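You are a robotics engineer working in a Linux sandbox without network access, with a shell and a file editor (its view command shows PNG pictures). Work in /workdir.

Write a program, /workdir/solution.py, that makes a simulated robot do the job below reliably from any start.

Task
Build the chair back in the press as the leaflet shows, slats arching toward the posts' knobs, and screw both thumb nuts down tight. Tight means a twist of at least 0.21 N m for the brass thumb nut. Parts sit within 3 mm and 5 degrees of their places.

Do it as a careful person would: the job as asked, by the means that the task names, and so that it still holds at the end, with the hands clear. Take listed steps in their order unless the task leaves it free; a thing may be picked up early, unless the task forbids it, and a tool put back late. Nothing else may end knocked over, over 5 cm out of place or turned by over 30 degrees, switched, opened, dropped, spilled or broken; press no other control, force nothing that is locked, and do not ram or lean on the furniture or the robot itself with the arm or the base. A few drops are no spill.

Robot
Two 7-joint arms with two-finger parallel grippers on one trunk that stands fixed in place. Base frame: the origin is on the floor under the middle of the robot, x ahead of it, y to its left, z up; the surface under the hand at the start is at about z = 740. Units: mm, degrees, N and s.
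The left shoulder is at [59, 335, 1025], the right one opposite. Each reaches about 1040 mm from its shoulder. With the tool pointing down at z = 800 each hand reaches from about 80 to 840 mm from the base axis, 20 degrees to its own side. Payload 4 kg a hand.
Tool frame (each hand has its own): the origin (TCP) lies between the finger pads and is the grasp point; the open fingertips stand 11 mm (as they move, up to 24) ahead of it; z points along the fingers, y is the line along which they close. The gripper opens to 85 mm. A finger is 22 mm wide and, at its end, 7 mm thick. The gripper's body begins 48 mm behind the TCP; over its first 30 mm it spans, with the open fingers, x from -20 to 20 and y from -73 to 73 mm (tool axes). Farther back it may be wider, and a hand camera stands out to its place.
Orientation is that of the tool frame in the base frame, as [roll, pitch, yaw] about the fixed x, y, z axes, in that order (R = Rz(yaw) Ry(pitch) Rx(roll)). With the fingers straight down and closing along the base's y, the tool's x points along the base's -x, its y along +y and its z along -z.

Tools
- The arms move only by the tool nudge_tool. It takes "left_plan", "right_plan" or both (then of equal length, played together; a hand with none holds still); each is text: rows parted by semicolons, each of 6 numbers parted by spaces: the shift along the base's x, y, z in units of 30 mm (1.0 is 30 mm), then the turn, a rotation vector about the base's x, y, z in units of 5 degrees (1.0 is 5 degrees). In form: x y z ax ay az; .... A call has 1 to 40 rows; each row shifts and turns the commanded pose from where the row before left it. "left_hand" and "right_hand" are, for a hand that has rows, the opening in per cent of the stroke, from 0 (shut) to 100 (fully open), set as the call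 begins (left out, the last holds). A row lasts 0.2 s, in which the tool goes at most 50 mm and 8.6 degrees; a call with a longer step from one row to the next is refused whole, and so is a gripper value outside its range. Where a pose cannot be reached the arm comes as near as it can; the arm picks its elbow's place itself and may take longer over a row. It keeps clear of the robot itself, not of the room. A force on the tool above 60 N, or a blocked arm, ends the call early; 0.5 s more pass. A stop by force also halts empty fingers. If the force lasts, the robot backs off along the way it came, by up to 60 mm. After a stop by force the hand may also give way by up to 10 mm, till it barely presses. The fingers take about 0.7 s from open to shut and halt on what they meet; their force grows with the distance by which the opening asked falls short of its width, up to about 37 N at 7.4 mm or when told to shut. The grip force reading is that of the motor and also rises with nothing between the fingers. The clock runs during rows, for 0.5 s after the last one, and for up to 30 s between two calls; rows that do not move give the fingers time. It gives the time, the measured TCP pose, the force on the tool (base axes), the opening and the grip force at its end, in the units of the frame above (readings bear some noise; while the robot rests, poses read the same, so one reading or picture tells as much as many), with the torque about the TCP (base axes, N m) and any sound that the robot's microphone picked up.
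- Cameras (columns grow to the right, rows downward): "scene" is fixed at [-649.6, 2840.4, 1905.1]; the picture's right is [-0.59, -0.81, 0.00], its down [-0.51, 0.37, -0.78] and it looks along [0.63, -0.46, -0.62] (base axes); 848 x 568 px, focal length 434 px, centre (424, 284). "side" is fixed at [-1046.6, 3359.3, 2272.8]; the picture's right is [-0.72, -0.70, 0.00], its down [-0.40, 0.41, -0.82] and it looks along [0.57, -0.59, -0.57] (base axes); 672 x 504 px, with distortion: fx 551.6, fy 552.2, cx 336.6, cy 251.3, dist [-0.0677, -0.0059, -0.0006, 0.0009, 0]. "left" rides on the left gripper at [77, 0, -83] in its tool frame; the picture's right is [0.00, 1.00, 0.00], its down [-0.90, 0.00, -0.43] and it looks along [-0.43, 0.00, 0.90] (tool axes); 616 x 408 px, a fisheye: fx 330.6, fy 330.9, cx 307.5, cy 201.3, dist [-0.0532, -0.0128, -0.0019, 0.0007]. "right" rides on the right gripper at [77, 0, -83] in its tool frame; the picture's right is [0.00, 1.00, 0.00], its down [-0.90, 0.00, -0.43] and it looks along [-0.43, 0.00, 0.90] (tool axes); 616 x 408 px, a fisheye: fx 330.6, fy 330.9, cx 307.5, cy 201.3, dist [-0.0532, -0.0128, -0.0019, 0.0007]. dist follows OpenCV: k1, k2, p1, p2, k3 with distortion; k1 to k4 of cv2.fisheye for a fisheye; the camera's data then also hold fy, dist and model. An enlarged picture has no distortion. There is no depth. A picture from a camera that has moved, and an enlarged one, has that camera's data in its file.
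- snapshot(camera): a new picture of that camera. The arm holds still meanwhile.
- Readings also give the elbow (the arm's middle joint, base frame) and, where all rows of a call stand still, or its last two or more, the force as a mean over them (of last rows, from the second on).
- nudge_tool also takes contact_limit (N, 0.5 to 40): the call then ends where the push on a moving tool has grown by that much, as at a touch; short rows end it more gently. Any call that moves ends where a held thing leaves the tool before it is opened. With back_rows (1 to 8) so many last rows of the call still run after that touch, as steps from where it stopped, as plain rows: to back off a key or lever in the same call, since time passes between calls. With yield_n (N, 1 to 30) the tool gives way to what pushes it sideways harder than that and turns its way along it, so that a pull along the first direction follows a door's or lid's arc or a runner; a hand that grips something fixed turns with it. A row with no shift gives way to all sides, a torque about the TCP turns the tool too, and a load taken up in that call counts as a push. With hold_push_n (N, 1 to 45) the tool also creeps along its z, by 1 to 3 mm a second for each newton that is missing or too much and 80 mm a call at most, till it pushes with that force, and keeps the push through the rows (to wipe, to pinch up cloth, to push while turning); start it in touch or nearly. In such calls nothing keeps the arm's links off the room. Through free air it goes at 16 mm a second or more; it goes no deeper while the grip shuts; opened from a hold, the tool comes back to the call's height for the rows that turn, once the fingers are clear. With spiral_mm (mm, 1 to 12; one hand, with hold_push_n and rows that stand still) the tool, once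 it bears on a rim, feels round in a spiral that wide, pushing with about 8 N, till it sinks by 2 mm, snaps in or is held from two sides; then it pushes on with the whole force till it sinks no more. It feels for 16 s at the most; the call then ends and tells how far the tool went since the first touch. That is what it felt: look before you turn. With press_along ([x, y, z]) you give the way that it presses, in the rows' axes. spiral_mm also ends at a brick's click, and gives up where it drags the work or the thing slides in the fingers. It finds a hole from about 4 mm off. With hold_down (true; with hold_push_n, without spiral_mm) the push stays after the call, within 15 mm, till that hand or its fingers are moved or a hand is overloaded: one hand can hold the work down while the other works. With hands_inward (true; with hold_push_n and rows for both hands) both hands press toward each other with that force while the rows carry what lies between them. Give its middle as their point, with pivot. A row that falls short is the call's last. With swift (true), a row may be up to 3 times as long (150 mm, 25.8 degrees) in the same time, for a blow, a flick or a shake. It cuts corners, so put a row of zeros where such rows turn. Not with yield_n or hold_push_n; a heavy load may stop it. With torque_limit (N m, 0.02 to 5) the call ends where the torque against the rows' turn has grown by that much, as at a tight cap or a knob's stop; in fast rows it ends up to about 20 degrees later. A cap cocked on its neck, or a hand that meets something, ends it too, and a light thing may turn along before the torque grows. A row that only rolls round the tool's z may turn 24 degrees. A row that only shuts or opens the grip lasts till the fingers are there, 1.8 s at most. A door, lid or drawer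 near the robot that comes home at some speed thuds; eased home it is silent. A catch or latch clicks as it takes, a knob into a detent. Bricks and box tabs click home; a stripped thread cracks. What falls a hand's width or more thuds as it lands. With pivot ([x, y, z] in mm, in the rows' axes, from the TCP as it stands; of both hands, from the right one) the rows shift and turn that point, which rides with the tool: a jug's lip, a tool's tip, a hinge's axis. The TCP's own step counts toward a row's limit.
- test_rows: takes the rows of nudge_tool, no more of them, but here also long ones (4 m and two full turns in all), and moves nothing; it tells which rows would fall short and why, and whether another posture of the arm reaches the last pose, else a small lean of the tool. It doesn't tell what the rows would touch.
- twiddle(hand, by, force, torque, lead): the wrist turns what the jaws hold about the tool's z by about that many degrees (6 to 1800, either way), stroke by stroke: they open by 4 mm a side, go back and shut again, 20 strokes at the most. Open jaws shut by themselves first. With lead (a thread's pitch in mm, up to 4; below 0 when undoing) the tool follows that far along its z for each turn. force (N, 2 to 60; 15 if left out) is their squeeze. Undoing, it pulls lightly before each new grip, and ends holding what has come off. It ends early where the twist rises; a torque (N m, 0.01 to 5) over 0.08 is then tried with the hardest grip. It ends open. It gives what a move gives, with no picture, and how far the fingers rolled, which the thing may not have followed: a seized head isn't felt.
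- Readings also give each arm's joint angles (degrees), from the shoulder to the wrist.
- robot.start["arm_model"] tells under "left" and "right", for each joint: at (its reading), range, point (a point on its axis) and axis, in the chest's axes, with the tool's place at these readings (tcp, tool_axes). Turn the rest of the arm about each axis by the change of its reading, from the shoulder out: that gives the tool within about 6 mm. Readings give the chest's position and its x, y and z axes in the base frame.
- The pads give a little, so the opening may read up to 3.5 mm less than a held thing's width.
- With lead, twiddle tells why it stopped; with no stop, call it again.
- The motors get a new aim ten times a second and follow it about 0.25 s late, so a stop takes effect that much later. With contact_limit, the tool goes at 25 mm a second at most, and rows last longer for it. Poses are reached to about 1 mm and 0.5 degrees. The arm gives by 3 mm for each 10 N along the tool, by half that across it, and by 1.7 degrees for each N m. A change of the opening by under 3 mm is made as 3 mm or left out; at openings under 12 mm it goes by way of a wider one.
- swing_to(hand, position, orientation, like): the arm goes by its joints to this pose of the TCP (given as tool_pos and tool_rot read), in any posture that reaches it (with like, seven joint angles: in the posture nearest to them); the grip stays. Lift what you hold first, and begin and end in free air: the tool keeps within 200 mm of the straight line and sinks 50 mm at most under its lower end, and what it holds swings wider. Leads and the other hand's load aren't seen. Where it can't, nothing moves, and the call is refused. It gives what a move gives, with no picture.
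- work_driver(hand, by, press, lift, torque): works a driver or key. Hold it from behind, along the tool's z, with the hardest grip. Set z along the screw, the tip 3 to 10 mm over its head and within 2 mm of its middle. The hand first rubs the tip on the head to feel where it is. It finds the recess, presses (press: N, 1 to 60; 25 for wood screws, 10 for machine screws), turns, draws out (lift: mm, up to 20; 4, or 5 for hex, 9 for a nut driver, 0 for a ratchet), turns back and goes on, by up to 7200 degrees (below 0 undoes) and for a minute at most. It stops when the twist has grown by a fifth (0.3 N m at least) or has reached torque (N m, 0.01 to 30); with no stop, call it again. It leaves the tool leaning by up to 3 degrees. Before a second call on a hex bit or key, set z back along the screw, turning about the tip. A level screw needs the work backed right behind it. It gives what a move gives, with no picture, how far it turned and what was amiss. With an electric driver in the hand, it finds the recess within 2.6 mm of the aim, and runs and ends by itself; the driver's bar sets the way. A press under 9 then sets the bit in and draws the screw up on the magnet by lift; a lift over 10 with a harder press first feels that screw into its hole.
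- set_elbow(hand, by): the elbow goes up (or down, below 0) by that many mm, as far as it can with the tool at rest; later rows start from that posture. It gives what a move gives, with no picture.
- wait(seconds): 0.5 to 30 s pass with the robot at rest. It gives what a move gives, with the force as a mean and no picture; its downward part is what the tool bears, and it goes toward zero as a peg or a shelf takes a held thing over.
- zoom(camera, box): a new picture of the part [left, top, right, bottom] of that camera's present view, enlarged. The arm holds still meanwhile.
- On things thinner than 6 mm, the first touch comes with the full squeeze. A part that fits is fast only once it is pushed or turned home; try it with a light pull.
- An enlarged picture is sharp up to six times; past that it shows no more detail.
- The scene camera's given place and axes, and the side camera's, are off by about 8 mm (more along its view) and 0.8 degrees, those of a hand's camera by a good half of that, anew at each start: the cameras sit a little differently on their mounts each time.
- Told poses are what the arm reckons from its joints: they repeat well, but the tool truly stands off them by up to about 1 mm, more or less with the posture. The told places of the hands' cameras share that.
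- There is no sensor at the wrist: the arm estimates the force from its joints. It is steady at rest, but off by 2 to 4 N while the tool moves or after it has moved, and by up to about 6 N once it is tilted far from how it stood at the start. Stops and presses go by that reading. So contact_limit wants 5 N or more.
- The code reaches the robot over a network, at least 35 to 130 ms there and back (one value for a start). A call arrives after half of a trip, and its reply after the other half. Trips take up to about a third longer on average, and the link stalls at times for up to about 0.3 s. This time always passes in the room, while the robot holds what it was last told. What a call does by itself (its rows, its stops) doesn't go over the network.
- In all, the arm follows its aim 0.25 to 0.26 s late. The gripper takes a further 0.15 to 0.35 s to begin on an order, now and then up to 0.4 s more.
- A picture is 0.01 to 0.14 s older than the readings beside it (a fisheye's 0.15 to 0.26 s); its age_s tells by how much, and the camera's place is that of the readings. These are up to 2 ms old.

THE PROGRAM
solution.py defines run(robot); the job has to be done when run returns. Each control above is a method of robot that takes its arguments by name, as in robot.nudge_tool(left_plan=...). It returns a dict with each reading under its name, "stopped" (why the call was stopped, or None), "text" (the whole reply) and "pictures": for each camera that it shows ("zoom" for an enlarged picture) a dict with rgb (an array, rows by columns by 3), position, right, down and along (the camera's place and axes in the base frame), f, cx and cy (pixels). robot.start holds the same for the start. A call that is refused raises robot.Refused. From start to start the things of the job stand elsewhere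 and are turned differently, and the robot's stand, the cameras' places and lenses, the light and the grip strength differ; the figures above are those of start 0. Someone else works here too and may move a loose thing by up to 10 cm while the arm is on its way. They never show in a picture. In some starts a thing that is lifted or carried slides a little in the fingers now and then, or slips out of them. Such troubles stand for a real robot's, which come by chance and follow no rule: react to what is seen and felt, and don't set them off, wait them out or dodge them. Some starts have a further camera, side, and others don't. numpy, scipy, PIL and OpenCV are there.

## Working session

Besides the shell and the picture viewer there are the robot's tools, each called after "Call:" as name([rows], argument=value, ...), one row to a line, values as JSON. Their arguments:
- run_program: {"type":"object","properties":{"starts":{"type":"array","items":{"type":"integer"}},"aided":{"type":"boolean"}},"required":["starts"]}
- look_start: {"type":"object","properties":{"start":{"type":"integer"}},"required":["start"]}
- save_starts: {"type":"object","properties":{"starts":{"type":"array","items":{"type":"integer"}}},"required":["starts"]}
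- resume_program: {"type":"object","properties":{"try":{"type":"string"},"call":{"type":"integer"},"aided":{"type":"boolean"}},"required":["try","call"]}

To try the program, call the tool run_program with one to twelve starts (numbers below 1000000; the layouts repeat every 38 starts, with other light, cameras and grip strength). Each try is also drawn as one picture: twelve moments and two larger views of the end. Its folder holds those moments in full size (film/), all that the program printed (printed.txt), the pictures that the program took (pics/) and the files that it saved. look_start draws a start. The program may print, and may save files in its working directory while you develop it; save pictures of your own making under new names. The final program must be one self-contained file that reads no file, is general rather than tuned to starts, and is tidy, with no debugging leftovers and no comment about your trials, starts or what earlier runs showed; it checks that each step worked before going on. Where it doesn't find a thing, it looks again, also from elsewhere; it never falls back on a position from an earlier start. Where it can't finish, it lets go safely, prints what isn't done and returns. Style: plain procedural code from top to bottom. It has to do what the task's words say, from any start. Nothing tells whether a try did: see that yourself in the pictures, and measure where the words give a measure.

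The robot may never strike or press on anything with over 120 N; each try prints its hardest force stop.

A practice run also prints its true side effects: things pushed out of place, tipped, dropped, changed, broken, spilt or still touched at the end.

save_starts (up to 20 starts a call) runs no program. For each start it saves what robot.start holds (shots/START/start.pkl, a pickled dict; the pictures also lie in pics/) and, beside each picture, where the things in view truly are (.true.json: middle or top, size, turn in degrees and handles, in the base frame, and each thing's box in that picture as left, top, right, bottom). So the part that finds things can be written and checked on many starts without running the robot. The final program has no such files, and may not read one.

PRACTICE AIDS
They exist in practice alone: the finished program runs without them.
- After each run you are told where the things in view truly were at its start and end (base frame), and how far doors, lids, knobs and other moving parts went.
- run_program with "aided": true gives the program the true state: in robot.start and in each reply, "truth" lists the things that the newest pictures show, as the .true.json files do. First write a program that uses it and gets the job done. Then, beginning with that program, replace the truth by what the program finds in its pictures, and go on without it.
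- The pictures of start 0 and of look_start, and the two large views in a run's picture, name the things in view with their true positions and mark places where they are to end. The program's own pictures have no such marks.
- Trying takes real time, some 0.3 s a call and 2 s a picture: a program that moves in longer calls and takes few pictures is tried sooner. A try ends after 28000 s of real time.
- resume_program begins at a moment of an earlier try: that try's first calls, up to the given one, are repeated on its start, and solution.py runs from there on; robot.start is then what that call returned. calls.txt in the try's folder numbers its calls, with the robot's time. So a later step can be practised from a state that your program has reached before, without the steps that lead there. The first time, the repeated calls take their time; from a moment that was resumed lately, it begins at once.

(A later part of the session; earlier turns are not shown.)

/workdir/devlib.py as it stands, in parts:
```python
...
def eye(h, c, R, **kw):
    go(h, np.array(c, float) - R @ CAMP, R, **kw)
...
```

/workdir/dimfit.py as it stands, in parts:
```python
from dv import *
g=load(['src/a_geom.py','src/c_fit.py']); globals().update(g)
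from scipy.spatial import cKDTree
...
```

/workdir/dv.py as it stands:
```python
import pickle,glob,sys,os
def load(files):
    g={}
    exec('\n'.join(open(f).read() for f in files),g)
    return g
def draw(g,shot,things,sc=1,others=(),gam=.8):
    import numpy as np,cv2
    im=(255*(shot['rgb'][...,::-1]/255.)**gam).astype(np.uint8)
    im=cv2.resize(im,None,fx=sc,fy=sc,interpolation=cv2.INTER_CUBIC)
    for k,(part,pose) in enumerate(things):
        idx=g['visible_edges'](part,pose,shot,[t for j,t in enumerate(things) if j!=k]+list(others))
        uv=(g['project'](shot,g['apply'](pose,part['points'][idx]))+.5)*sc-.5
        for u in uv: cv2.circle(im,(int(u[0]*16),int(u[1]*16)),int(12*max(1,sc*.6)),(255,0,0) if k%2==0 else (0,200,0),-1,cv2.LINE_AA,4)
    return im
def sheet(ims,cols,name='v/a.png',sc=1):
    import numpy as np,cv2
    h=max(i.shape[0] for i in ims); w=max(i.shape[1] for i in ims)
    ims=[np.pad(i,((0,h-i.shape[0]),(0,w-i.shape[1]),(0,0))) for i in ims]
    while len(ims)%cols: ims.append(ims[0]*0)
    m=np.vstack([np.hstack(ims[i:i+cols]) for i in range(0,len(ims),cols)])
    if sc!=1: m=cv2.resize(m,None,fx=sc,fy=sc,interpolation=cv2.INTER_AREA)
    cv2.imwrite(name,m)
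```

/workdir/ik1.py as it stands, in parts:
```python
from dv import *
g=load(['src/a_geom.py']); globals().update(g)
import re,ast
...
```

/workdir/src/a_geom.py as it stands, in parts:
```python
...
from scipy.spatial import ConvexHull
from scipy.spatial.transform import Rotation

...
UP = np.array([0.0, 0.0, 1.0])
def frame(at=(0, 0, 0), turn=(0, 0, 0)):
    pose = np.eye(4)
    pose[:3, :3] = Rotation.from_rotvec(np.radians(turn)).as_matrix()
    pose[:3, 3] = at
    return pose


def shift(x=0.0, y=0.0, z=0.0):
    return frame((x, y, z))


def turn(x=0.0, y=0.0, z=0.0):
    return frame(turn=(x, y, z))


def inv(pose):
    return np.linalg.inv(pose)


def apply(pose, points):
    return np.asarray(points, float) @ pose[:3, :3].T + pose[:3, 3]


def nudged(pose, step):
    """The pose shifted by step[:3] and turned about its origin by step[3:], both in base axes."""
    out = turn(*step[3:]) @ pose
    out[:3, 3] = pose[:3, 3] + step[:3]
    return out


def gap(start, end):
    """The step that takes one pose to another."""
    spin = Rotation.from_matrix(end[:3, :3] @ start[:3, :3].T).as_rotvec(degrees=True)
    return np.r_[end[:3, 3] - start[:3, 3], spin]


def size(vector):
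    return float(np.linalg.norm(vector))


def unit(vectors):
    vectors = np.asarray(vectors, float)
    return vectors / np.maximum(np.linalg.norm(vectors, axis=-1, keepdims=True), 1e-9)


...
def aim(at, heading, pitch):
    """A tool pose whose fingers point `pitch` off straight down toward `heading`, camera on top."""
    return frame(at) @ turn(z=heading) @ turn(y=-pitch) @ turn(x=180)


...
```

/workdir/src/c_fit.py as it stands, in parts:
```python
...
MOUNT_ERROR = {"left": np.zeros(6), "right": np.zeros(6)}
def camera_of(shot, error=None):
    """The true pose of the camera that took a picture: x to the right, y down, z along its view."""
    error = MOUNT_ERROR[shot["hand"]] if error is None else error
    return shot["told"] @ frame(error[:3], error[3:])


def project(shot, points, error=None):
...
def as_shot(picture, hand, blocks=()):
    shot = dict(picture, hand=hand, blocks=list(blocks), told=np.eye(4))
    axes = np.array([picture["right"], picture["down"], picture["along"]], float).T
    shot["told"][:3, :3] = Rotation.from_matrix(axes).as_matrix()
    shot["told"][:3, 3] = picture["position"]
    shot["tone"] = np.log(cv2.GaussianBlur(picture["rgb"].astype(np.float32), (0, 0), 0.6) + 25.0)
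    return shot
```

View /workdir/v/a.png

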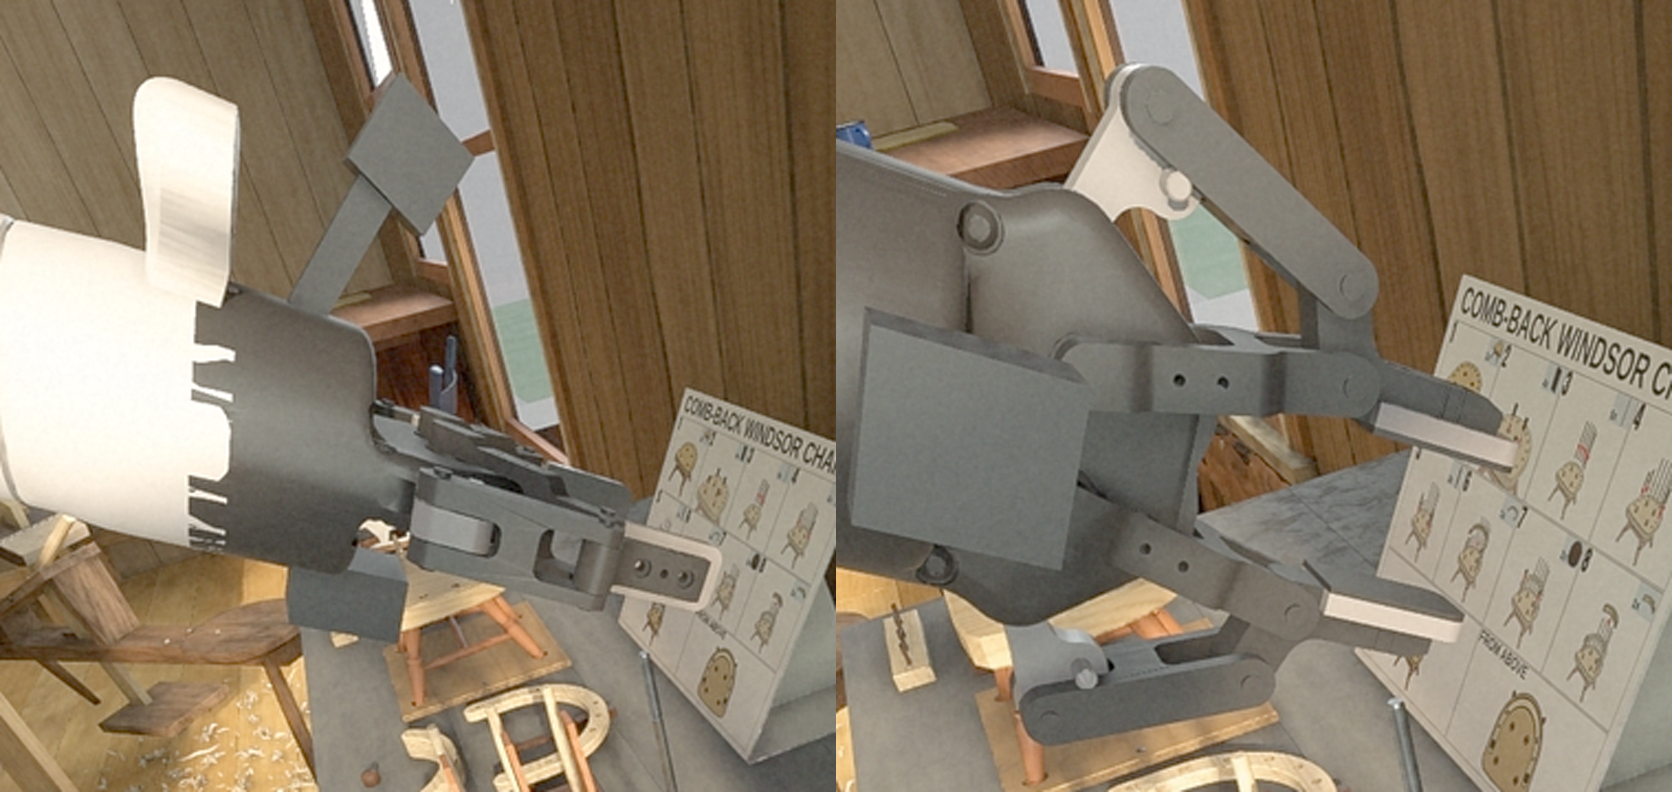

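```bash
cd /workdir; cat > t2.py <<'E'
from dv import *
import numpy as np,cv2
g=load(['src/a_geom.py','src/c_fit.py']); globals().update(g)
MOUNT_ERROR['right']=np.array([2.49,3.76,0.32,0.27,-0.19,-0.01])
ims=[]
for n,p,r,plane in [('grip_side',[560.1,61.3,1129.9],[-179.8,-60,0],0),('grip_top40',[560.6,59.4,1130.1],[119.9,0,90.1],1)]:
    s=as_shot(pickle.load(open(f'runs/005_start0/{n}.pkl','rb')),'right')
    T=shift(*p); T[:3,:3]=Rotation.from_euler('xyz',r,degrees=True).as_matrix()
    res=.35
    zs=np.arange(-240,40,res); xs=np.arange(120,-110,-res)
    X,Z=np.meshgrid(xs,zs,indexing='ij'); P=np.zeros(X.shape+(3,)); P[...,plane]=X; P[...,2]=Z
    uv=project(s,apply(T,P)).astype(np.float32)
    im=cv2.remap((255*(s['rgb'][...,::-1]/255.)**.6).astype(np.uint8),uv[...,0],uv[...,1],cv2.INTER_CUBIC)
    for z in range(-240,40,20):
        c=int((z+240)/res); im[::5,c]=(0,0,255); cv2.putText(im,str(z),(c,12),0,.4,(0,255,255),1)
    for x in range(-100,120,20):
        c=int((120-x)/res); im[c,::5]=(0,0,255); cv2.putText(im,str(x),(0,c),0,.4,(0,255,255),1)
    ims.append(im); print(apply(inv(T),camera_of(s)[:3,3]))
sheet(ims,2)
E
python3 t2.py
```

```text
[  50.62004978  316.65185688 -136.84072756]
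[-315.06685408   50.20879124 -136.37260736]
```

View /workdir/v/a.png

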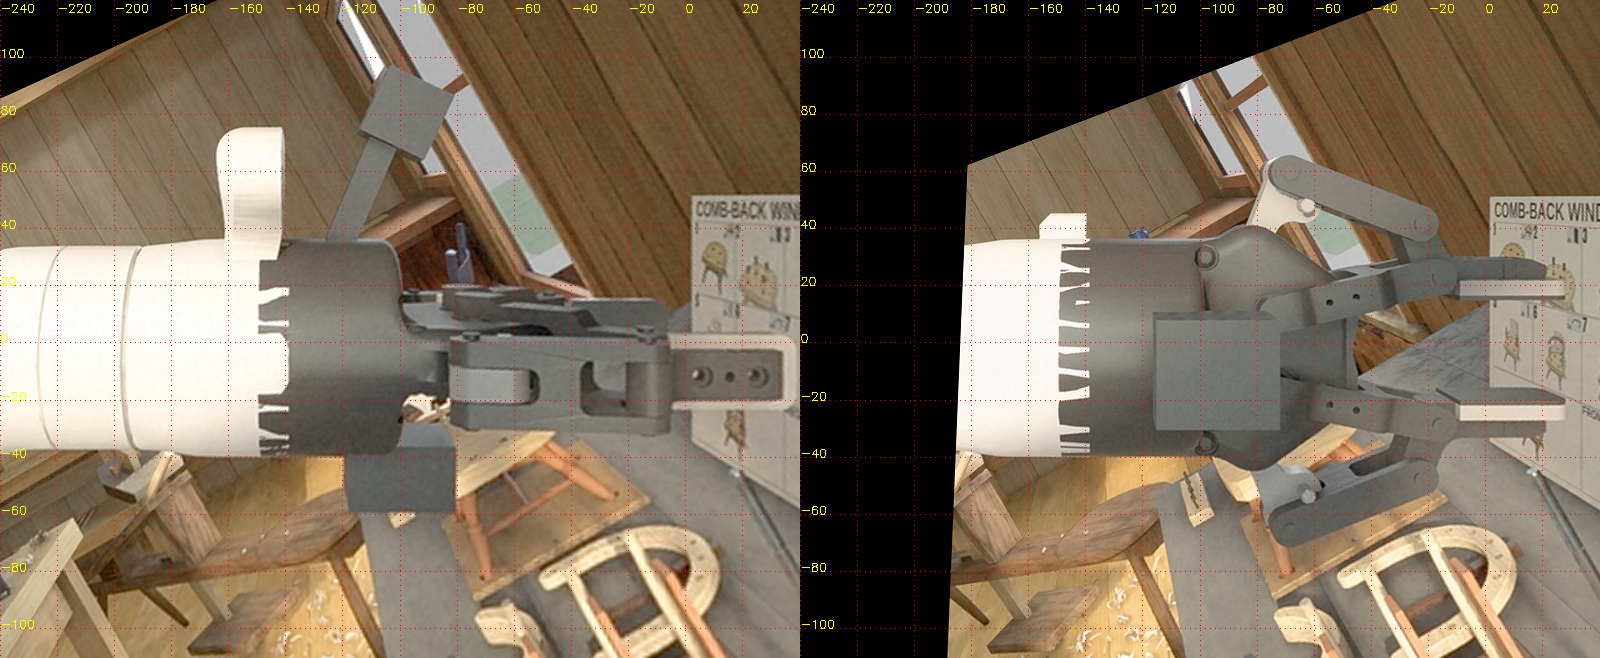

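```bash
cd /workdir; cat > src/b_arm.py <<'E'
# ---------------------------------------------------------------- the robot and its arms

HANDS = ("right", "left")
OTHER = {"left": "right", "right": "left"}
UPPER_ARM, FOREARM, WRIST = 420.8, 314.4, 309.5
NOW = {}      # the robot and its latest readings
AIM = {}      # the pose that each tool was last told to take
LOAD = {"left": np.zeros((0, 4)), "right": np.zeros((0, 4))}      # balls round what a hand holds, in its frame


class Trouble(Exception):
    """A step did not work out."""


def call(control, **arguments):
    reply = getattr(NOW["robot"], control)(**arguments)
    NOW.update(reply)
    return reply


def tool(hand):
    pose = shift(*NOW[hand + "_tool_pos"])
    pose[:3, :3] = Rotation.from_euler("xyz", NOW[hand + "_tool_rot"], degrees=True).as_matrix()
    return pose


def joints(hand):
    return np.array(NOW[hand + "_joint angles"], float)


def opening(hand):
    return NOW[hand + "_gripper_width"]


def chain(hand, angles):
    """For each posture, a point on each joint's axis, the axes, and the tool's pose."""
    model, angles = NOW["arm_model"][hand], np.atleast_2d(angles)
    spin = np.tile(np.array(NOW["chest axes"], float).T, (len(angles), 1, 1))
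    place = np.tile(np.array(NOW["chest position"], float), (len(angles), 1))
    points, axes = np.zeros((2, len(angles), 7, 3))
    for k, (point, axis) in enumerate(zip(np.array(model["point"]), unit(model["axis"]))):
        points[:, k], axes[:, k] = spin @ point + place, spin @ axis
        spin = spin @ Rotation.from_rotvec(np.radians(angles[:, k:k + 1] - model["at"][k]) * axis).as_matrix()
        place = points[:, k] - spin @ point
    poses = np.tile(np.eye(4), (len(angles), 1, 1))
    poses[:, :3, :3] = spin @ Rotation.from_matrix(np.array(model["tool_axes"]).T).as_matrix()
    poses[:, :3, 3] = spin @ np.array(model["tcp"]) + place
    return points, axes, poses


def jacobian(points, axes, poses):
    """Tool speeds for each joint's speed: shifts in units of 300 mm, turns in radians."""
    return np.concatenate([np.cross(axes, poses[:, None, :3, 3] - points) / 300, axes], axis=2).transpose(0, 2, 1)


def settle(hand, angles, pose, rounds=3):
    """Bring the tool from nearby postures to the pose by the least change; also tells which got there."""
    for _ in range(rounds):
        points, axes, poses = chain(hand, angles)
        error = np.c_[(pose[:3, 3] - poses[:, :3, 3]) / 300,
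                      Rotation.from_matrix(pose[:3, :3] @ poses[:, :3, :3].transpose(0, 2, 1)).as_rotvec()]
        speeds = jacobian(points, axes, poses)
        back = speeds.transpose(0, 2, 1)
        angles = angles + np.degrees(back @ np.linalg.solve(speeds @ back + 1e-5 * np.eye(6), error[..., None]))[..., 0]
    return angles, np.linalg.norm(error, axis=1) < 0.004


def stretch(hand, poses):
    """How far the wrist would be from the shoulder."""
    shoulder = chain(hand, np.zeros(7))[0][0, 1]
    return np.linalg.norm(poses[..., :3, 3] - WRIST * poses[..., :3, 2] - shoulder, axis=-1)


def postures(hand, pose):
    """Postures all round the elbow's circle that put the tool at the pose."""
    points, axes, rest = chain(hand, np.zeros(7))
    shoulder, wrist = points[0, 1], pose[:3, 3] - WRIST * pose[:3, 2]
    span, line = size(wrist - shoulder), unit(wrist - shoulder)
    if not 250 < span < UPPER_ARM + FOREARM - 3:
        return np.zeros((0, 7))
    along = (UPPER_ARM ** 2 - FOREARM ** 2 + span ** 2) / (2 * span)
    aside = unit(np.cross(line, UP))
    swivel = np.radians(np.arange(-96, 97, 12))[:, None]
    elbow = along * line + np.sqrt(UPPER_ARM ** 2 - along ** 2) * (
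        np.cos(swivel) * np.cross(aside, line) + np.sin(swivel) * aside)
    upper, fore = unit(elbow), unit(wrist - shoulder - elbow)
    hinge = unit(np.cross(upper, fore))
    first = Rotation.from_matrix(np.stack([np.cross(hinge, upper), hinge, upper], axis=2))
    second = Rotation.from_matrix(np.stack([np.cross(hinge, fore), hinge, fore], axis=2))
    last = second.inv() * Rotation.from_matrix(pose[:3, :3] @ rest[0, :3, :3].T)
    bend = np.degrees(np.arccos((upper * fore).sum(axis=1)))
    ways = [[angles, angles * (1, -1, 1) + (180, 0, 180)]
            for angles in (part.as_euler("ZYZ", degrees=True) for part in (first, last))]
    angles = np.vstack([np.c_[a, bend, b] for a in ways[0] for b in ways[1]])
    angles, there = settle(hand, (angles * np.round(axes[0].sum(axis=1)) + 180) % 360 - 180, pose, 5)
    return angles[there & (slack(hand, angles) > 0)]


def slack(hand, angles):
    """How many degrees the nearest joint is from where it should stop."""
    low, high = np.array(NOW["arm_model"][hand]["range"]).T
    return np.minimum(angles - low, high - angles).min(axis=-1) - 6


def strain(hand, angles):
    """A cost that grows near the joints' stops and where the arm is nimble in too few ways."""
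    nimble = np.linalg.svd(jacobian(*chain(hand, angles)), compute_uv=False)[:, -1]
    return (np.maximum(0, 1 - slack(hand, angles) / 20) ** 2 * 3 + np.maximum(0, 1 - nimble / 0.3) ** 2 * 5)


def between(start, end, length, angle):
    """Poses from after the start to the end, no farther apart than the length and the angle."""
    step = gap(start, end)
    count = int(max(1, np.ceil(size(step[:3]) / length), np.ceil(size(step[3:]) / angle)))
    return [nudged(start, step * (k + 1) / count) for k in range(count)]


# ---------------------------------------------------------------- keeping clear of things


def fingertip(width):
    """How far the fingertips stand ahead of the grasp point."""
    return np.sqrt(57.5 ** 2 - (width / 2 - 5.7) ** 2) - 33.0


def hand_balls(width):
    """Balls (x, y, z, radius) that cover the gripper and the wrist, in the tool's frame."""
    tip, half = fingertip(width), width / 2
    finger = [(x, half + 4, tip - z, 4) for x in (-7.5, 0, 7.5) for z in (3.5, 11, 19)]
    finger += [(x, half + out, tip - z, r) for x in (-5, 5) for out, z, r in ((7, 29, 7), (13, 42, 12), (22, 52, 13))]
    finger += [(0, 30 + half / 2, -58, 17), (0, 50 + half / 5, -75, 17), (0, 18, -68, 22)]
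    body = [(0, 0, -110, 44), (-45, 0, -100, 30), (80, 0, -98, 27), (55, 22, -152, 30), (55, -22, -152, 30)]
    body += [(0, 0, z, 52) for z in (-170, -215, -260)]
    return np.array(finger + [(x, -y, z, r) for x, y, z, r in finger] + body)


def carried(poses, balls):
    return np.einsum("nij,kj->nki", poses[:, :3, :3], balls[:, :3]) + poses[:, None, :3, 3]


def arm_balls(hand, angles, width, load):
    """The centres, for each posture, and the radii of balls that cover an arm with its load."""
    points, _, poses = chain(hand, angles)
    share = np.linspace(0, 1, 7)[None, 1:, None]
    links = [points[:, a, None] + share * (points[:, b, None] - points[:, a, None]) for a, b in ((1, 3), (3, 5))]
    balls = np.vstack([hand_balls(width), load])
    radii = np.r_[62, 62, 62, 62, 66, 82, 62, 58, 58, 58, 58, 66, balls[:, 3]]
    return np.concatenate(links + [carried(poses, balls)], axis=1), radii


def room_for(centres, radii, blocks):
    """For each set of balls, the least distance to any of the blocks (pose, half sizes)."""
    least = np.full(len(centres), 60.0)
    low, high = centres.min(axis=0) - radii[:, None] - 60, centres.max(axis=0) + radii[:, None] + 60
    for pose, half in blocks:
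        extent = np.abs(pose[:3, :3]) @ half
        near = ((high > pose[:3, 3] - extent) & (low < pose[:3, 3] + extent)).all(axis=1)
        if near.any():
            out = np.abs((centres[:, near] - pose[:3, 3]) @ pose[:3, :3]) - half
            distance = np.linalg.norm(np.maximum(out, 0), axis=2) + np.minimum(out.max(axis=2), 0)
            least = np.minimum(least, (distance - radii[near]).min(axis=1))
    return least


def room(hand, angles, width, load, blocks, alone=False):
    """For each posture, the least distance to the blocks, to the arm's own upper part and to the other arm."""
    centres, radii = arm_balls(hand, angles, width, load)
    least = room_for(centres, radii, blocks)
    big = np.flatnonzero((radii > 16) | (np.arange(len(radii)) >= len(radii) - len(load)))
    own = np.linalg.norm(centres[:, big[big > 9], None] - centres[:, None, :4], axis=3) - radii[big[big > 9], None]
    least = np.minimum(least, own.min(axis=(1, 2)) - 55)
    if alone:
        return least
    other = OTHER[hand]
    theirs, their_radii = arm_balls(other, joints(other), opening(other), LOAD[other])
    apart = cdist(centres[:, big].reshape(-1, 3), theirs[0]) - their_radii
    return np.minimum(least, (apart.min(axis=1).reshape(len(centres), -1) - radii[big]).min(axis=1) - 12)


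def best_posture(hand, path, width, blocks, alone=False):
    """The cost of the best posture in which to start along a path of tool poses, and that posture."""
    first = postures(hand, path[0])
    angles, cost = first, np.zeros(len(first))
    for pose in [path[0]] + [pose for a, b in zip(path, path[1:]) for pose in between(a, b, 35, 8)]:
        if len(angles):
            angles, there = settle(hand, angles, pose)
            free = room(hand, angles, width, np.zeros((0, 4)), blocks, alone)
            cost = np.maximum(cost, strain(hand, angles))
            keep = there & (slack(hand, angles) > 0) & (free > 0)
            first, angles, cost = first[keep], angles[keep], cost[keep]
    if not len(angles):
        return np.inf, None
    centres, radii = arm_balls(hand, first, width, np.zeros((0, 4)))
    cost = cost + np.maximum(0, 1 - room_for(centres[:, :12], radii[:12], blocks) / 60) ** 2 * 2
    cost = cost + (np.abs(first - joints(hand)).max(axis=1) + 0.5 * np.abs(first[:, [0, 2, 4, 6]]).max(axis=1)) / 150
    return cost.min(), first[np.argmin(cost)]


def route(hand, goal, width, blocks):
    """Postures through which the arm can swing to the goal without touching anything."""
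    start = joints(hand)

    def free(legs):
        counts = [int(np.abs(b - a).max() / 2.5) + 2 for a, b in legs]
        angles = np.vstack([np.linspace(a, b, count) for (a, b), count in zip(legs, counts)])
        away = np.minimum(np.abs(angles - start).max(axis=1), np.abs(angles - goal).max(axis=1))
        spare = room(hand, angles, width, LOAD[hand], blocks) - np.minimum(22, least + 1.2 * away)
        return np.array([part.min() >= 0 for part in np.split(spare, np.cumsum(counts)[:-1])])

    least = min(room(hand, np.array([start, goal]), width, LOAD[hand], blocks).min(), 22) - 2
    if free([(start, goal)])[0]:
        return [goal]
    chance = np.random.default_rng(0)
    for spread in (10, 20, 35, 55):
        stops = start + chance.uniform(-0.1, 1.1, (150, 1)) * (goal - start) + chance.normal(0, spread, (150, 7))
        stops = stops[(slack(hand, stops) > 0) & (room(hand, stops, width, LOAD[hand], blocks) > 22)]
        stops = stops[np.argsort(np.abs(stops - start).max(axis=1) + np.abs(stops - goal).max(axis=1))][:40]
        if not len(stops):
            continue
        out, back = free([(start, stop) for stop in stops]), free([(stop, goal) for stop in stops])
        if (out & back).any():
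            return [stops[out & back][0], goal]
        pairs = sorted(itertools.product(stops[out][:6], stops[back][:6]), key=lambda p: np.abs(p[0] - p[1]).max())
        good = free(pairs) if pairs else np.zeros(0, bool)
        if good.any():
            return [*pairs[int(np.argmax(good))], goal]
    raise Trouble(f"the {hand} arm finds no free way")


# ---------------------------------------------------------------- moving


def swing(hand, goal):
    """Go by the joints, in pieces short enough for the tool to keep near a straight line."""
    start = joints(hand)
    track = chain(hand, np.linspace(start, goal, 21))[2]
    places = track[:, :3, 3]
    if (np.linalg.norm(places - np.linspace(places[0], places[-1], 21), axis=1).max() > 150
            or places[:, 2].min() < places[[0, -1], 2].min() - 35):
        swing(hand, (start + goal) / 2)
        swing(hand, goal)
        return
    try:
        call("swing_to", hand=hand, position=places[-1].tolist(), like=goal.tolist(),
             orientation=Rotation.from_matrix(track[-1, :3, :3]).as_euler("xyz", degrees=True).tolist())
    except NOW["robot"].Refused as reason:
        raise Trouble(f"the {hand} arm can't swing there: {reason}") from None
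    AIM[hand] = tool(hand) if NOW["stopped"] else track[-1]
    if NOW["stopped"]:
        raise Trouble(NOW["stopped"])


def travel(hand, goal, blocks):
    if np.abs(goal - joints(hand)).max() > 0.5:
        for stop in route(hand, goal, opening(hand), blocks):
            swing(hand, stop)


def move(hand, poses, speed=150, width=None, rest=0, **options):
    """Take the tool along straight lines through the poses; tells whether it was stopped on the way."""
    steps = [AIM[hand]]
    for pose in poses:
        steps += between(steps[-1], pose, speed * 0.2, 7)
    steps += steps[-1:] * rest
    if width is not None:
        options[hand + "_hand"] = float(np.clip(width / 0.85, 0, 100))
    for first in range(0, len(steps) - 1, 40):
        piece = steps[first:first + 41]
        rows = [gap(a, b) / (30, 30, 30, 5, 5, 5) for a, b in zip(piece, piece[1:])]
        call("nudge_tool", **{hand + "_plan": ";".join(" ".join(f"{v:.5f}" for v in row) for row in rows)}, **options)
        AIM[hand] = piece[-1]
        if NOW["stopped"] or "hold_push_n" in options:
            AIM[hand] = tool(hand)
        if NOW["stopped"]:
            return True
    return False


def grip(hand, width):
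    move(hand, [], width=width, rest=1)
E
sed -i 's/^from scipy.spatial.transform import Rotation/from scipy.spatial.distance import cdist\nfrom scipy.spatial.transform import Rotation/' src/a_geom.py
cat > t3.py <<'E'
from dv import *
import time
g=load(['src/a_geom.py','src/b_arm.py']); globals().update(g)
np.set_printoptions(precision=1,suppress=True,linewidth=170)
NOW.update(pickle.load(open('shots/0/start.pkl','rb')))
blocks=[(shift(800,0,640),np.array([530,2000,100.])),(shift(500,9-490-100,1000),np.array([2000,100,2000.])),(shift(603,9,870),np.array([15,245,120.]))]
for h,P in (('left',aim((450,454,885),0,25)),('right',aim((361,-34,767),88,0)),('right',aim((500,-100,950),60,40)),('right',aim((765,0,920),90,55))):
    t=time.time(); q=postures(h,P); print(len(q),time.time()-t, max(size(gap(T,P)) for T in chain(h,q)[2]))
    t=time.time(); c,q=best_posture(h,[P@shift(z=-70),P,shift(z=60)@P],40,blocks); print(c,q,time.time()-t)
    if q is not None:
        print(np.linalg.svd(jacobian(*chain(h,q)),compute_uv=False).round(2)*100, chain(h,q)[0][0,3])
        t=time.time(); print(route(h,q,85,blocks),time.time()-t)
E
python3 t3.py
```

```text
63 0.003873109817504883 1.049563259205164e-12
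2.1843153938253836 [-143.1  -35.1  -80.7  127.4  -66.4   64.6   95.2] 0.025293350219726562
[[265. 211. 170.  74.  40.  33.]] [ 251.   173.5 1365.6]
[array([-143.1,  -35.1,  -80.7,  127.4,  -66.4,   64.6,   95.2])] 0.0022225379943847656
50 0.002825021743774414 8.368466780183544e-13
0.6871342495450944 [ 81.1  41.4  56.6 109.7 -43.3  53.5  84.9] 0.018439769744873047
[[271. 255. 160.  98.  50.  39.]] [ 111.7  -52.5 1337.1]
[array([ 81.1,  41.4,  56.6, 109.7, -43.3,  53.5,  84.9])] 0.0016171932220458984
56 0.00275421142578125 1.0415520169852274e-12
0.8858813322636978 [ 42.5  12.2  46.8 120.1 -63.4  50.2 104.8] 0.01811695098876953
[[297. 248. 153.  95.  38.  27.]] [ 134.  -272.1 1435.1]
[array([ 42.5,  12.2,  46.8, 120.1, -63.4,  50.2, 104.8])] 0.0016217231750488281
44 0.0027925968170166016 9.112730969300294e-13
2.6031556302642676 [  4.1  69.   12.7  28.1 -66.9  87.8  96.4] 0.01861858367919922
[[334. 299. 145. 124.  79.  16.]] [ 452.7 -307.3 1174.3]
[array([ 23.3,  18. ,  -1.9,  68.4, -15.6,  92.4, 130.2]), array([  4.1,  69. ,  12.7,  28.1, -66.9,  87.8,  96.4])] 0.04554152488708496
```

```bash
cd /workdir; cat > src/z_log.py <<'E'
# ---- dev logging
import pickle, time
_call = call
NCALL=[0]
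def call(control, **a):
    t=time.time()
    try: r = _call(control, **a)
    except NOW['robot'].Refused as e:
        print('   REFUSED',control,e); raise
    NCALL[0]+=1
    h = a.get('hand') or ('left' if 'left_plan' in a else 'right' if 'right_plan' in a else None)
    if h:
        opts={k:v for k,v in a.items() if k not in ('hand','left_plan','right_plan','position','orientation','like')}
        ex=[l for l in r['text'].split('\n') if l and not l.startswith(('left_','right_','clock','chest','left joints','right joints','stops so','hardest press'))]
        dq='' if 'like' not in a else 'dq %.1f'%np.abs(np.array(a['like'])-r[h+'_joint angles']).max()
        print('   #%d %.0fs %s %s'%(NCALL[0],r['clock'],control[:5],h[0]), r[h+'_tool_pos'], r[h+'_tool_rot'], 'F', r[h+'_force'], 'T',r[h+'_ft_torque'],'w', r[h+'_gripper_width'], 'J', [int(v) for v in r[h+'_joint angles']], dq, {k:(round(v,2) if isinstance(v,float) else v) for k,v in opts.items()} or '', ' | '.join(ex)[:400])
    return r
def keep(name, obj): pickle.dump(obj, open(name+'.pkl','wb'))
def tr(*names):
    for t in NOW.get('truth') or []:
        if any(n in t['name'] for n in names): print('      T', t['name'],t['centre'],t['yaw'],t['tilt'])
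E
cat > exp2.py <<'E'
import sys
def zoom(h, P, span, name):
    T=tool(h); c=apply(inv(T),P)-(77,0,-83); c=np.array([[0,1,0],[-0.9027,0,-0.4302],[-0.4302,0,0.9027]])@c
    r = np.hypot(c[0], c[1]); t = np.arctan2(r, c[2]); td = t*(1-0.0532*t**2-0.0128*t**4-0.0019*t**6+0.0007*t**8)
    u,v=307.5+330.6*td*c[0]/max(r,1e-9), 201.3+330.9*td*c[1]/max(r,1e-9); s=max(330*span/size(c)/2,30)
    try: r=call('zoom',camera=h,box=[int(max(0,u-s)), int(max(0,v-s)), int(min(615,u+s)), int(min(407,v+s))])
    except NOW['robot'].Refused: return
    p=r['pictures']['zoom']; p['tool']=T; p['truth']=r.get('truth'); p['hand']=h; p['other']=tool(OTHER[h]); keep(name,p)
P=shift(603.05,9.36,740)
def blk(x0,x1,y0,y1,z0,z1): return (P@shift((x0+x1)/2,(y0+y1)/2,(z0+z1)/2),np.array([x1-x0,y1-y0,z1-z0])/2)
ROOM=[blk(-330,500,-600,1500,-100,0),blk(-1500,1500,-700,-490,-700,1500),blk(100,300,-300,150,0,275),blk(-40,40,-270,270,0,20),blk(-4,4,236,244,0,248),blk(-4,4,-244,-236,0,248),blk(-300,300,520,1200,0,330)]
EXTRA=[blk(-165,-30,360,455,0,150),blk(-14,14,-214,200,0,220)]
def grasp(at,heading,pitch,floor,w):
    g=aim(at,heading,pitch)@shift(z=12-fingertip(w))
    low=g[2,3]-fingertip(w)*np.cos(np.radians(pitch))-11*np.sin(np.radians(pitch))
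    return shift(z=max(0,floor-low))@g
def goto(h,path,w,extra=True):
    c,q=best_posture(h,path,w,ROOM); print('cost',c,q)
    travel(h,q,ROOM+EXTRA)
def pick(h,T,G,w,balls,lift=60):
    g=T@G; goto(h,[g@shift(z=-70),g,shift(z=lift)@g],w+14); grip(h,w+14)
    move(h,[g],100); grip(h,0); LOAD[h]=np.c_[apply(inv(G),np.array(balls,float)[:,:3]),np.array(balls)[:,3]]
    move(h,[shift(z=lift)@g],100)
def hover(h,T,G,w,z,zz=50):
    g=T@G; goto(h,[shift(z=zz)@g,g],w+10); move(h,[shift(z=z)@g],80); return g
def release(h,w):
    grip(h,w+10); LOAD[h]=np.zeros((0,4)); move(h,[AIM[h]@shift(z=-70)],100)
def view(h,eye,at):
    d=np.array(at,float)-eye; head=np.degrees(np.arctan2(d[1],d[0])); p=np.degrees(np.arctan2(np.hypot(d[0],d[1]),-d[2]))+20
    T=aim((0,0,0),head,p); T=shift(*(np.array(eye)-apply(T,(77,0,-83))))@T
    goto(h,[T],85)
LOW=P@shift(0,-7,42)@turn(z=-90); UPP=P@shift(0,-7,180)@turn(z=-90)@turn(x=180)
def step1():
    grip('left',85); goto('left',[aim((400,330,1080),0,30)],85)
    G=grasp((-8,0,0),180,0,-12,28); balls=[(x,0,0,18) for x in range(-195,200,30)]
    pick('right',shift(361,-34,754)@turn(z=-92),G,28,balls)
    g=hover('right',LOW,G,28,25); move('right',[shift(z=-2)@g],25,contact_limit=8); release('right',28)
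    grip('right',85); view('right',np.array([430,-170,960]),(603,20,830))
def stick(kind,k):
    if kind=='rung': T=shift(450+55*k,454,818); hx=(-167,-107.5,-48)[k]; G=grasp((0,0,58),0,25,0,10); w=10; to=LOW@shift(hx,0,69)@turn(z=90)
    else:
        T=shift(451+55*k,388.5,818)@turn(z=-90); hx=(18,78,138)[k]; to=LOW@shift(hx,0,69)
        G,w=[(grasp((0,0,62),90,45,0,25),25),(grasp((0,0,58),0,30,0,6),6),(grasp((0,0,66),90,60,0,25),25)][k]
    pick('left',T,G,w,[(0,0,z,14) for z in (-58,-35,-10,15)],50)
    g=hover('left',to,G,w,18)
    zoom('right',apply(to,(0,0,-55)),70,f'{kind}{k}_obs'); zoom('left',apply(to,(0,0,-55)),70,f'{kind}{k}_own')
    move('left',[shift(z=-2)@g],25,contact_limit=7)
    release('left',w)
    zoom('right',apply(to,(0,0,0)),200,f'{kind}{k}_done'); tr(kind)
def run(robot):
    NOW.update(robot.start,robot=robot)
    for h in HANDS: AIM[h]=tool(h)
    step1()
    for k in range(3): stick('rung',k)
    for k in range(3): stick('slat',k)
    goto('left',[aim((400,330,1080),0,30)],85); grip('left',85)
    view('left',np.array([603,330,1090]),(603,20,920)); zoom('left',(603,20,920),200,'tops_a')
    view('left',np.array([400,250,1000]),(603,20,900)); zoom('left',(603,110,900),200,'tops_b'); zoom('left',(603,-80,900),200,'tops_c'); tr('rung','slat','post')
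E
cat src/a_geom.py src/b_arm.py src/z_log.py exp2.py > solution.py
```

```text
(no output)
```

Call:
run_program(starts=[0], aided=true)

```text
start 0: the program crashed; ended at 28 s after 13 calls; force stops 0; side effects: none; picture: runs/008_start0/film.png
truly, at the start (base frame, mm): ash chair post middle [361.0, -34.0, 754.0], turned -92.0 degrees; ash chair post middle [419.0, 93.0, 754.0], turned -89.0 degrees; short oak rung middle [450.0, 454.0, 818.0], turned -90.0 degrees; short oak rung middle [505.0, 454.0, 818.0], turned -90.0 degrees; short oak rung middle [560.0, 454.0, 818.0], turned -90.0 degrees; arched cherry slat middle [451.0, 382.0, 818.0], turned -90.0 degrees; arched cherry slat middle [506.0, 382.0, 818.0], turned -90.0 degrees; arched cherry slat middle [561.0, 382.0, 818.0], turned -90.0 degrees; walnut saddle block middle [436.0, -351.0, 752.0], turned -29.0 degrees; walnut saddle block middle [341.0, -377.0, 752.0], turned -174.0 degrees; press bar middle [521.0, 27.0, 750.0], turned -88.0 degrees; steel washer middle [621.0, -319.0, 756.0], turned -107.0 degrees; steel washer middle [601.0, -386.0, 756.0], turned -107.0 degrees; brass thumb nut middle [357.0, -292.0, 747.0], turned -87.0 degrees; brass thumb nut middle [414.0, -417.0, 747.0], turned -67.0 degrees
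truly, at the end (base frame, mm): ash chair post middle [603.0, 3.0, 782.0], turned -90.0 degrees; ash chair post middle [419.0, 93.0, 754.0], turned -89.0 degrees; short oak rung middle [450.0, 454.0, 818.0], turned -90.0 degrees; short oak rung middle [505.0, 454.0, 818.0], turned -90.0 degrees; short oak rung middle [560.0, 454.0, 818.0], turned -90.0 degrees; arched cherry slat middle [451.0, 382.0, 818.0], turned -90.0 degrees; arched cherry slat middle [506.0, 382.0, 818.0], turned -90.0 degrees; arched cherry slat middle [561.0, 382.0, 818.0], turned -90.0 degrees; walnut saddle block middle [436.0, -351.0, 752.0], turned -29.0 degrees; walnut saddle block middle [341.0, -377.0, 752.0], turned -174.0 degrees; press bar middle [521.0, 27.0, 750.0], turned -88.0 degrees; steel washer middle [621.0, -319.0, 756.0], turned -107.0 degrees; steel washer middle [601.0, -386.0, 756.0], turned -107.0 degrees; brass thumb nut middle [357.0, -292.0, 747.0], turned -87.0 degrees; brass thumb nut middle [414.0, -417.0, 747.0], turned -67.0 degrees; leaflet middle [828.0, -194.0, 873.0], turned -93.0 degrees
0.0, -0.3, 88.2] F [0.4, 0.5, 1.8] T [0.03, 0.12, 0.07] w 42.2 J [70, 35, 37, 108, -29, 46, 71]  {'right_hand': 49.41} 
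   #5 14s nudge r [361.0, -27.0, 765.3] [-179.9, -0.2, 88.2] F [1.1, 0.3, 1.3] T [-0.15, 0.12, -0.1] w 42.2 J [66, 43, 32, 111, -38, 36, 78]   
   #6 16s nudge r [361.0, -27.0, 765.5] [-179.9, -0.3, 88.2] F [0.4, 0.9, 0.0] T [-0.07, 0.14, -0.13] w 28.1 J [66, 43, 32, 111, -38, 36, 78]  {'right_hand': 0.0} 
   #7 17s nudge r [361.2, -26.1, 826.3] [180.0, -0.2, 88.3] F [-0.1, 0.0, -1.5] T [0.04, -0.05, -0.17] w 28.1 J [70, 36, 37, 108, -31, 45, 72]   
cost 0.5546305345645304 [ 26.36552104  56.41893312 -14.17730231  54.69008923  12.52782189
  70.16135748  51.37741944]
   #8 20s swing r [602.9, 10.5, 843.9] [179.8, 0.0, 90.1] F [0.1, 0.6, -1.1] T [0.08, 0.03, -0.22] w 28.1 J [26, 56, -13, 55, 12, 69, 51] dq 0.4  
   #9 21s nudge r [602.7, 10.1, 818.7] [179.8, 0.0, 90.1] F [0.0, -0.3, -0.4] T [0.17, 0.07, -0.26] w 28.1 J [26, 57, -13, 56, 12, 66, 51]   
   #10 23s nudge r [603.0, 10.2, 793.6] [179.8, -0.3, 90.1] F [-1.2, -1.0, 3.9] T [0.11, 0.19, -0.28] w 28.1 J [26, 59, -13, 57, 12, 63, 51]  {'contact_limit': 8} 
   #11 25s nudge r [602.9, 10.1, 793.6] [179.9, -0.2, 90.0] F [0.3, 0.3, 1.6] T [-0.07, 0.23, -0.25] w 38.5 J [26, 59, -13, 57, 12, 63, 51]  {'right_hand': 44.71} 
   #12 26s nudge r [602.9, 10.1, 862.3] [-179.9, 0.1, 90.1] F [0.4, 0.3, 0.1] T [-0.11, 0.04, -0.06] w 38.5 J [26, 55, -14, 53, 12, 72, 51]   
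   #13 28s nudge r [602.9, 10.4, 862.3] [-179.9, 0.1, 90.1] F [0.1, -0.1, 0.1] T [-0.04, 0.01, -0.06] w 84.7 J [26, 55, -14, 53, 12, 72, 51]  {'right_hand': 100.0} 
cost inf None
Traceback (most recent call last):
  File "solution.py", line 470, in run
    step1()
    ~~~~~^^
  File "solution.py", line 455, in step1
    grip('right',85); view('right',np.array([430,-170,960]),(603,20,830))
                      ~~~~^^^^^^^^^^^^^^^^^^^^^^^^^^^^^^^^^^^^^^^^^^^^^^^
  File "solution.py", line 448, in view
    goto(h,[T],85)
    ~~~~^^^^^^^^^^
  File "solution.py", line 436, in goto
    travel(h,q,ROOM+EXTRA)
    ~~~~~~^^^^^^^^^^^^^^^^
  File "solution.py", line 370, in travel
    if np.abs(goal - joints(hand)).max() > 0.5:
              ~~~~~^~~~~~~~~~~~~~
TypeError: unsupported operand type(s) for -: 'NoneType' and 'float'
```

```bash
cd /workdir; python3 - <<'E'
s=open('exp2.py').read()
s=s.replace("""    T=aim((0,0,0),head,p); T=shift(*(np.array(eye)-apply(T,(77,0,-83))))@T
    goto(h,[T],85)""","""    best=(np.inf,None)
    for dh in (0,-15,15,-30,30):
      for dp in (0,-15,-30):
        T=aim((0,0,0),head+dh,p+dp); T=shift(*(np.array(eye)-apply(T,(77,0,-83))))@T
        c,q=best_posture(h,[T],85,ROOM+EXTRA); c+=(abs(dh)+abs(dp))/30
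        if c<best[0]: best=(c,q)
    travel(h,best[1],ROOM+EXTRA)""")
s=s.replace("np.array([430,-170,960])","np.array([450,-190,980])")
open('exp2.py','w').write(s)
E
cat src/a_geom.py src/b_arm.py src/z_log.py exp2.py > solution.py
```

```text
(no output)
```

Call:
run_program(starts=[0], aided=true)

```text
start 0: the program crashed; ended at 30 s after 15 calls; force stops 0; side effects: none; picture: runs/009_start0/film.png
truly, at the start (base frame, mm): ash chair post middle [361.0, -34.0, 754.0], turned -92.0 degrees; ash chair post middle [419.0, 93.0, 754.0], turned -89.0 degrees; short oak rung middle [450.0, 454.0, 818.0], turned -90.0 degrees; short oak rung middle [505.0, 454.0, 818.0], turned -90.0 degrees; short oak rung middle [560.0, 454.0, 818.0], turned -90.0 degrees; arched cherry slat middle [451.0, 382.0, 818.0], turned -90.0 degrees; arched cherry slat middle [506.0, 382.0, 818.0], turned -90.0 degrees; arched cherry slat middle [561.0, 382.0, 818.0], turned -90.0 degrees; walnut saddle block middle [436.0, -351.0, 752.0], turned -29.0 degrees; walnut saddle block middle [341.0, -377.0, 752.0], turned -174.0 degrees; press bar middle [521.0, 27.0, 750.0], turned -88.0 degrees; steel washer middle [621.0, -319.0, 756.0], turned -107.0 degrees; steel washer middle [601.0, -386.0, 756.0], turned -107.0 degrees; brass thumb nut middle [357.0, -292.0, 747.0], turned -87.0 degrees; brass thumb nut middle [414.0, -417.0, 747.0], turned -67.0 degrees
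truly, at the end (base frame, mm): ash chair post middle [603.0, 3.0, 782.0], turned -90.0 degrees; ash chair post middle [419.0, 93.0, 754.0], turned -89.0 degrees; short oak rung middle [450.0, 454.0, 818.0], turned -90.0 degrees; short oak rung middle [505.0, 454.0, 818.0], turned -90.0 degrees; short oak rung middle [560.0, 454.0, 818.0], turned -90.0 degrees; arched cherry slat middle [451.0, 382.0, 818.0], turned -90.0 degrees; arched cherry slat middle [506.0, 382.0, 818.0], turned -90.0 degrees; arched cherry slat middle [561.0, 382.0, 818.0], turned -90.0 degrees; walnut saddle block middle [436.0, -351.0, 752.0], turned -29.0 degrees; walnut saddle block middle [341.0, -377.0, 752.0], turned -174.0 degrees; press bar middle [521.0, 27.0, 750.0], turned -88.0 degrees; steel washer middle [621.0, -319.0, 756.0], turned -107.0 degrees; steel washer middle [601.0, -386.0, 756.0], turned -107.0 degrees; brass thumb nut middle [357.0, -292.0, 747.0], turned -87.0 degrees; brass thumb nut middle [414.0, -417.0, 747.0], turned -67.0 degrees; parts block middle [505.0, 421.0, 751.0], turned -90.0 degrees
.2 J [66, 43, 31, 110, -36, 36, 76]   
   #6 16s nudge r [361.2, -25.7, 765.8] [-179.9, 0.2, 88.0] F [0.0, -0.4, 2.5] T [-0.19, 0.06, -0.18] w 28.1 J [66, 43, 31, 110, -36, 36, 76]  {'right_hand': 0.0} 
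   #7 17s nudge r [361.2, -26.3, 826.0] [-179.9, 0.3, 88.0] F [-0.5, 0.7, -2.0] T [-0.04, -0.15, -0.17] w 28.1 J [71, 37, 38, 108, -31, 45, 72]   
cost 0.5519638678978637 [ 26.36552104  56.41893312 -14.17730231  54.69008923  12.52782189
  70.16135748  51.37741944]
   #8 20s swing r [603.4, 10.1, 843.7] [179.9, 0.1, 89.9] F [-0.4, 0.9, -0.3] T [-0.05, -0.03, -0.22] w 28.1 J [26, 56, -14, 54, 12, 70, 51] dq 0.3  
   #9 21s nudge r [603.1, 10.0, 819.1] [179.9, 0.1, 89.9] F [0.1, -0.2, 0.0] T [0.11, 0.15, -0.19] w 28.1 J [26, 57, -14, 56, 13, 67, 50]   
   #10 23s nudge r [603.1, 10.3, 793.8] [179.9, 0.1, 89.9] F [-0.6, -1.9, 4.9] T [0.11, 0.14, -0.21] w 28.1 J [26, 59, -13, 57, 13, 64, 50]  {'contact_limit': 8} 
   #11 24s nudge r [603.1, 10.2, 793.9] [179.9, 0.1, 89.9] F [0.1, 0.2, 2.2] T [-0.09, 0.09, -0.24] w 38.5 J [26, 59, -13, 57, 13, 64, 50]  {'right_hand': 44.71} 
   #12 26s nudge r [602.9, 10.2, 861.4] [-180.0, 0.1, 89.9] F [1.5, 0.4, 0.3] T [-0.19, 0.34, -0.24] w 38.5 J [26, 55, -14, 53, 12, 72, 51]   
   #13 27s nudge r [603.0, 10.4, 862.0] [-180.0, 0.1, 89.9] F [0.7, 0.4, 0.4] T [-0.21, 0.23, -0.21] w 84.7 J [26, 55, -14, 53, 12, 72, 51]  {'right_hand': 100.0} 
   #14 30s swing r [598.0, 6.4, 1328.2] [132.5, -24.2, 97.6] F [1.1, -2.6, -1.5] T [0.34, 0.06, 0.12] w 84.7 J [7, 15, -40, 61, 25, 56, 40] dq 1.4  
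   REFUSED swing_to it found no way there; nothing moved
Traceback (most recent call last):
  File "solution.py", line 475, in run
    step1()
    ~~~~~^^
  File "solution.py", line 460, in step1
    grip('right',85); view('right',np.array([450,-190,980]),(603,20,830))
                      ~~~~^^^^^^^^^^^^^^^^^^^^^^^^^^^^^^^^^^^^^^^^^^^^^^^
  File "solution.py", line 453, in view
    travel(h,best[1],ROOM+EXTRA)
    ~~~~~~^^^^^^^^^^^^^^^^^^^^^^
  File "solution.py", line 372, in travel
    swing(hand, stop)
    ~~~~~^^^^^^^^^^^^
  File "solution.py", line 363, in swing
    raise Trouble(f"the {hand} arm can't swing there: {reason}") from None
<run_path>.Trouble: the right arm can't swing there: it found no way there; nothing moved
```

```bash
cd /workdir; cut -c1-260 runs/009_start0/printed.txt | grep -v "^ [ -]*[0-9.]* .*\]$" | tail -n +18
```

```text
   REFUSED swing_to it found no way there; nothing moved
Traceback (most recent call last):
  File "solution.py", line 475, in run
    step1()
    ~~~~~^^
  File "solution.py", line 460, in step1
    grip('right',85); view('right',np.array([450,-190,980]),(603,20,830))
                      ~~~~^^^^^^^^^^^^^^^^^^^^^^^^^^^^^^^^^^^^^^^^^^^^^^^
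  File "solution.py", line 453, in view
    travel(h,best[1],ROOM+EXTRA)
    ~~~~~~^^^^^^^^^^^^^^^^^^^^^^
  File "solution.py", line 372, in travel
    swing(hand, stop)
    ~~~~~^^^^^^^^^^^^
  File "solution.py", line 363, in swing
    raise Trouble(f"the {hand} arm can't swing there: {reason}") from None
<run_path>.Trouble: the right arm can't swing there: it found no way there; nothing moved
```

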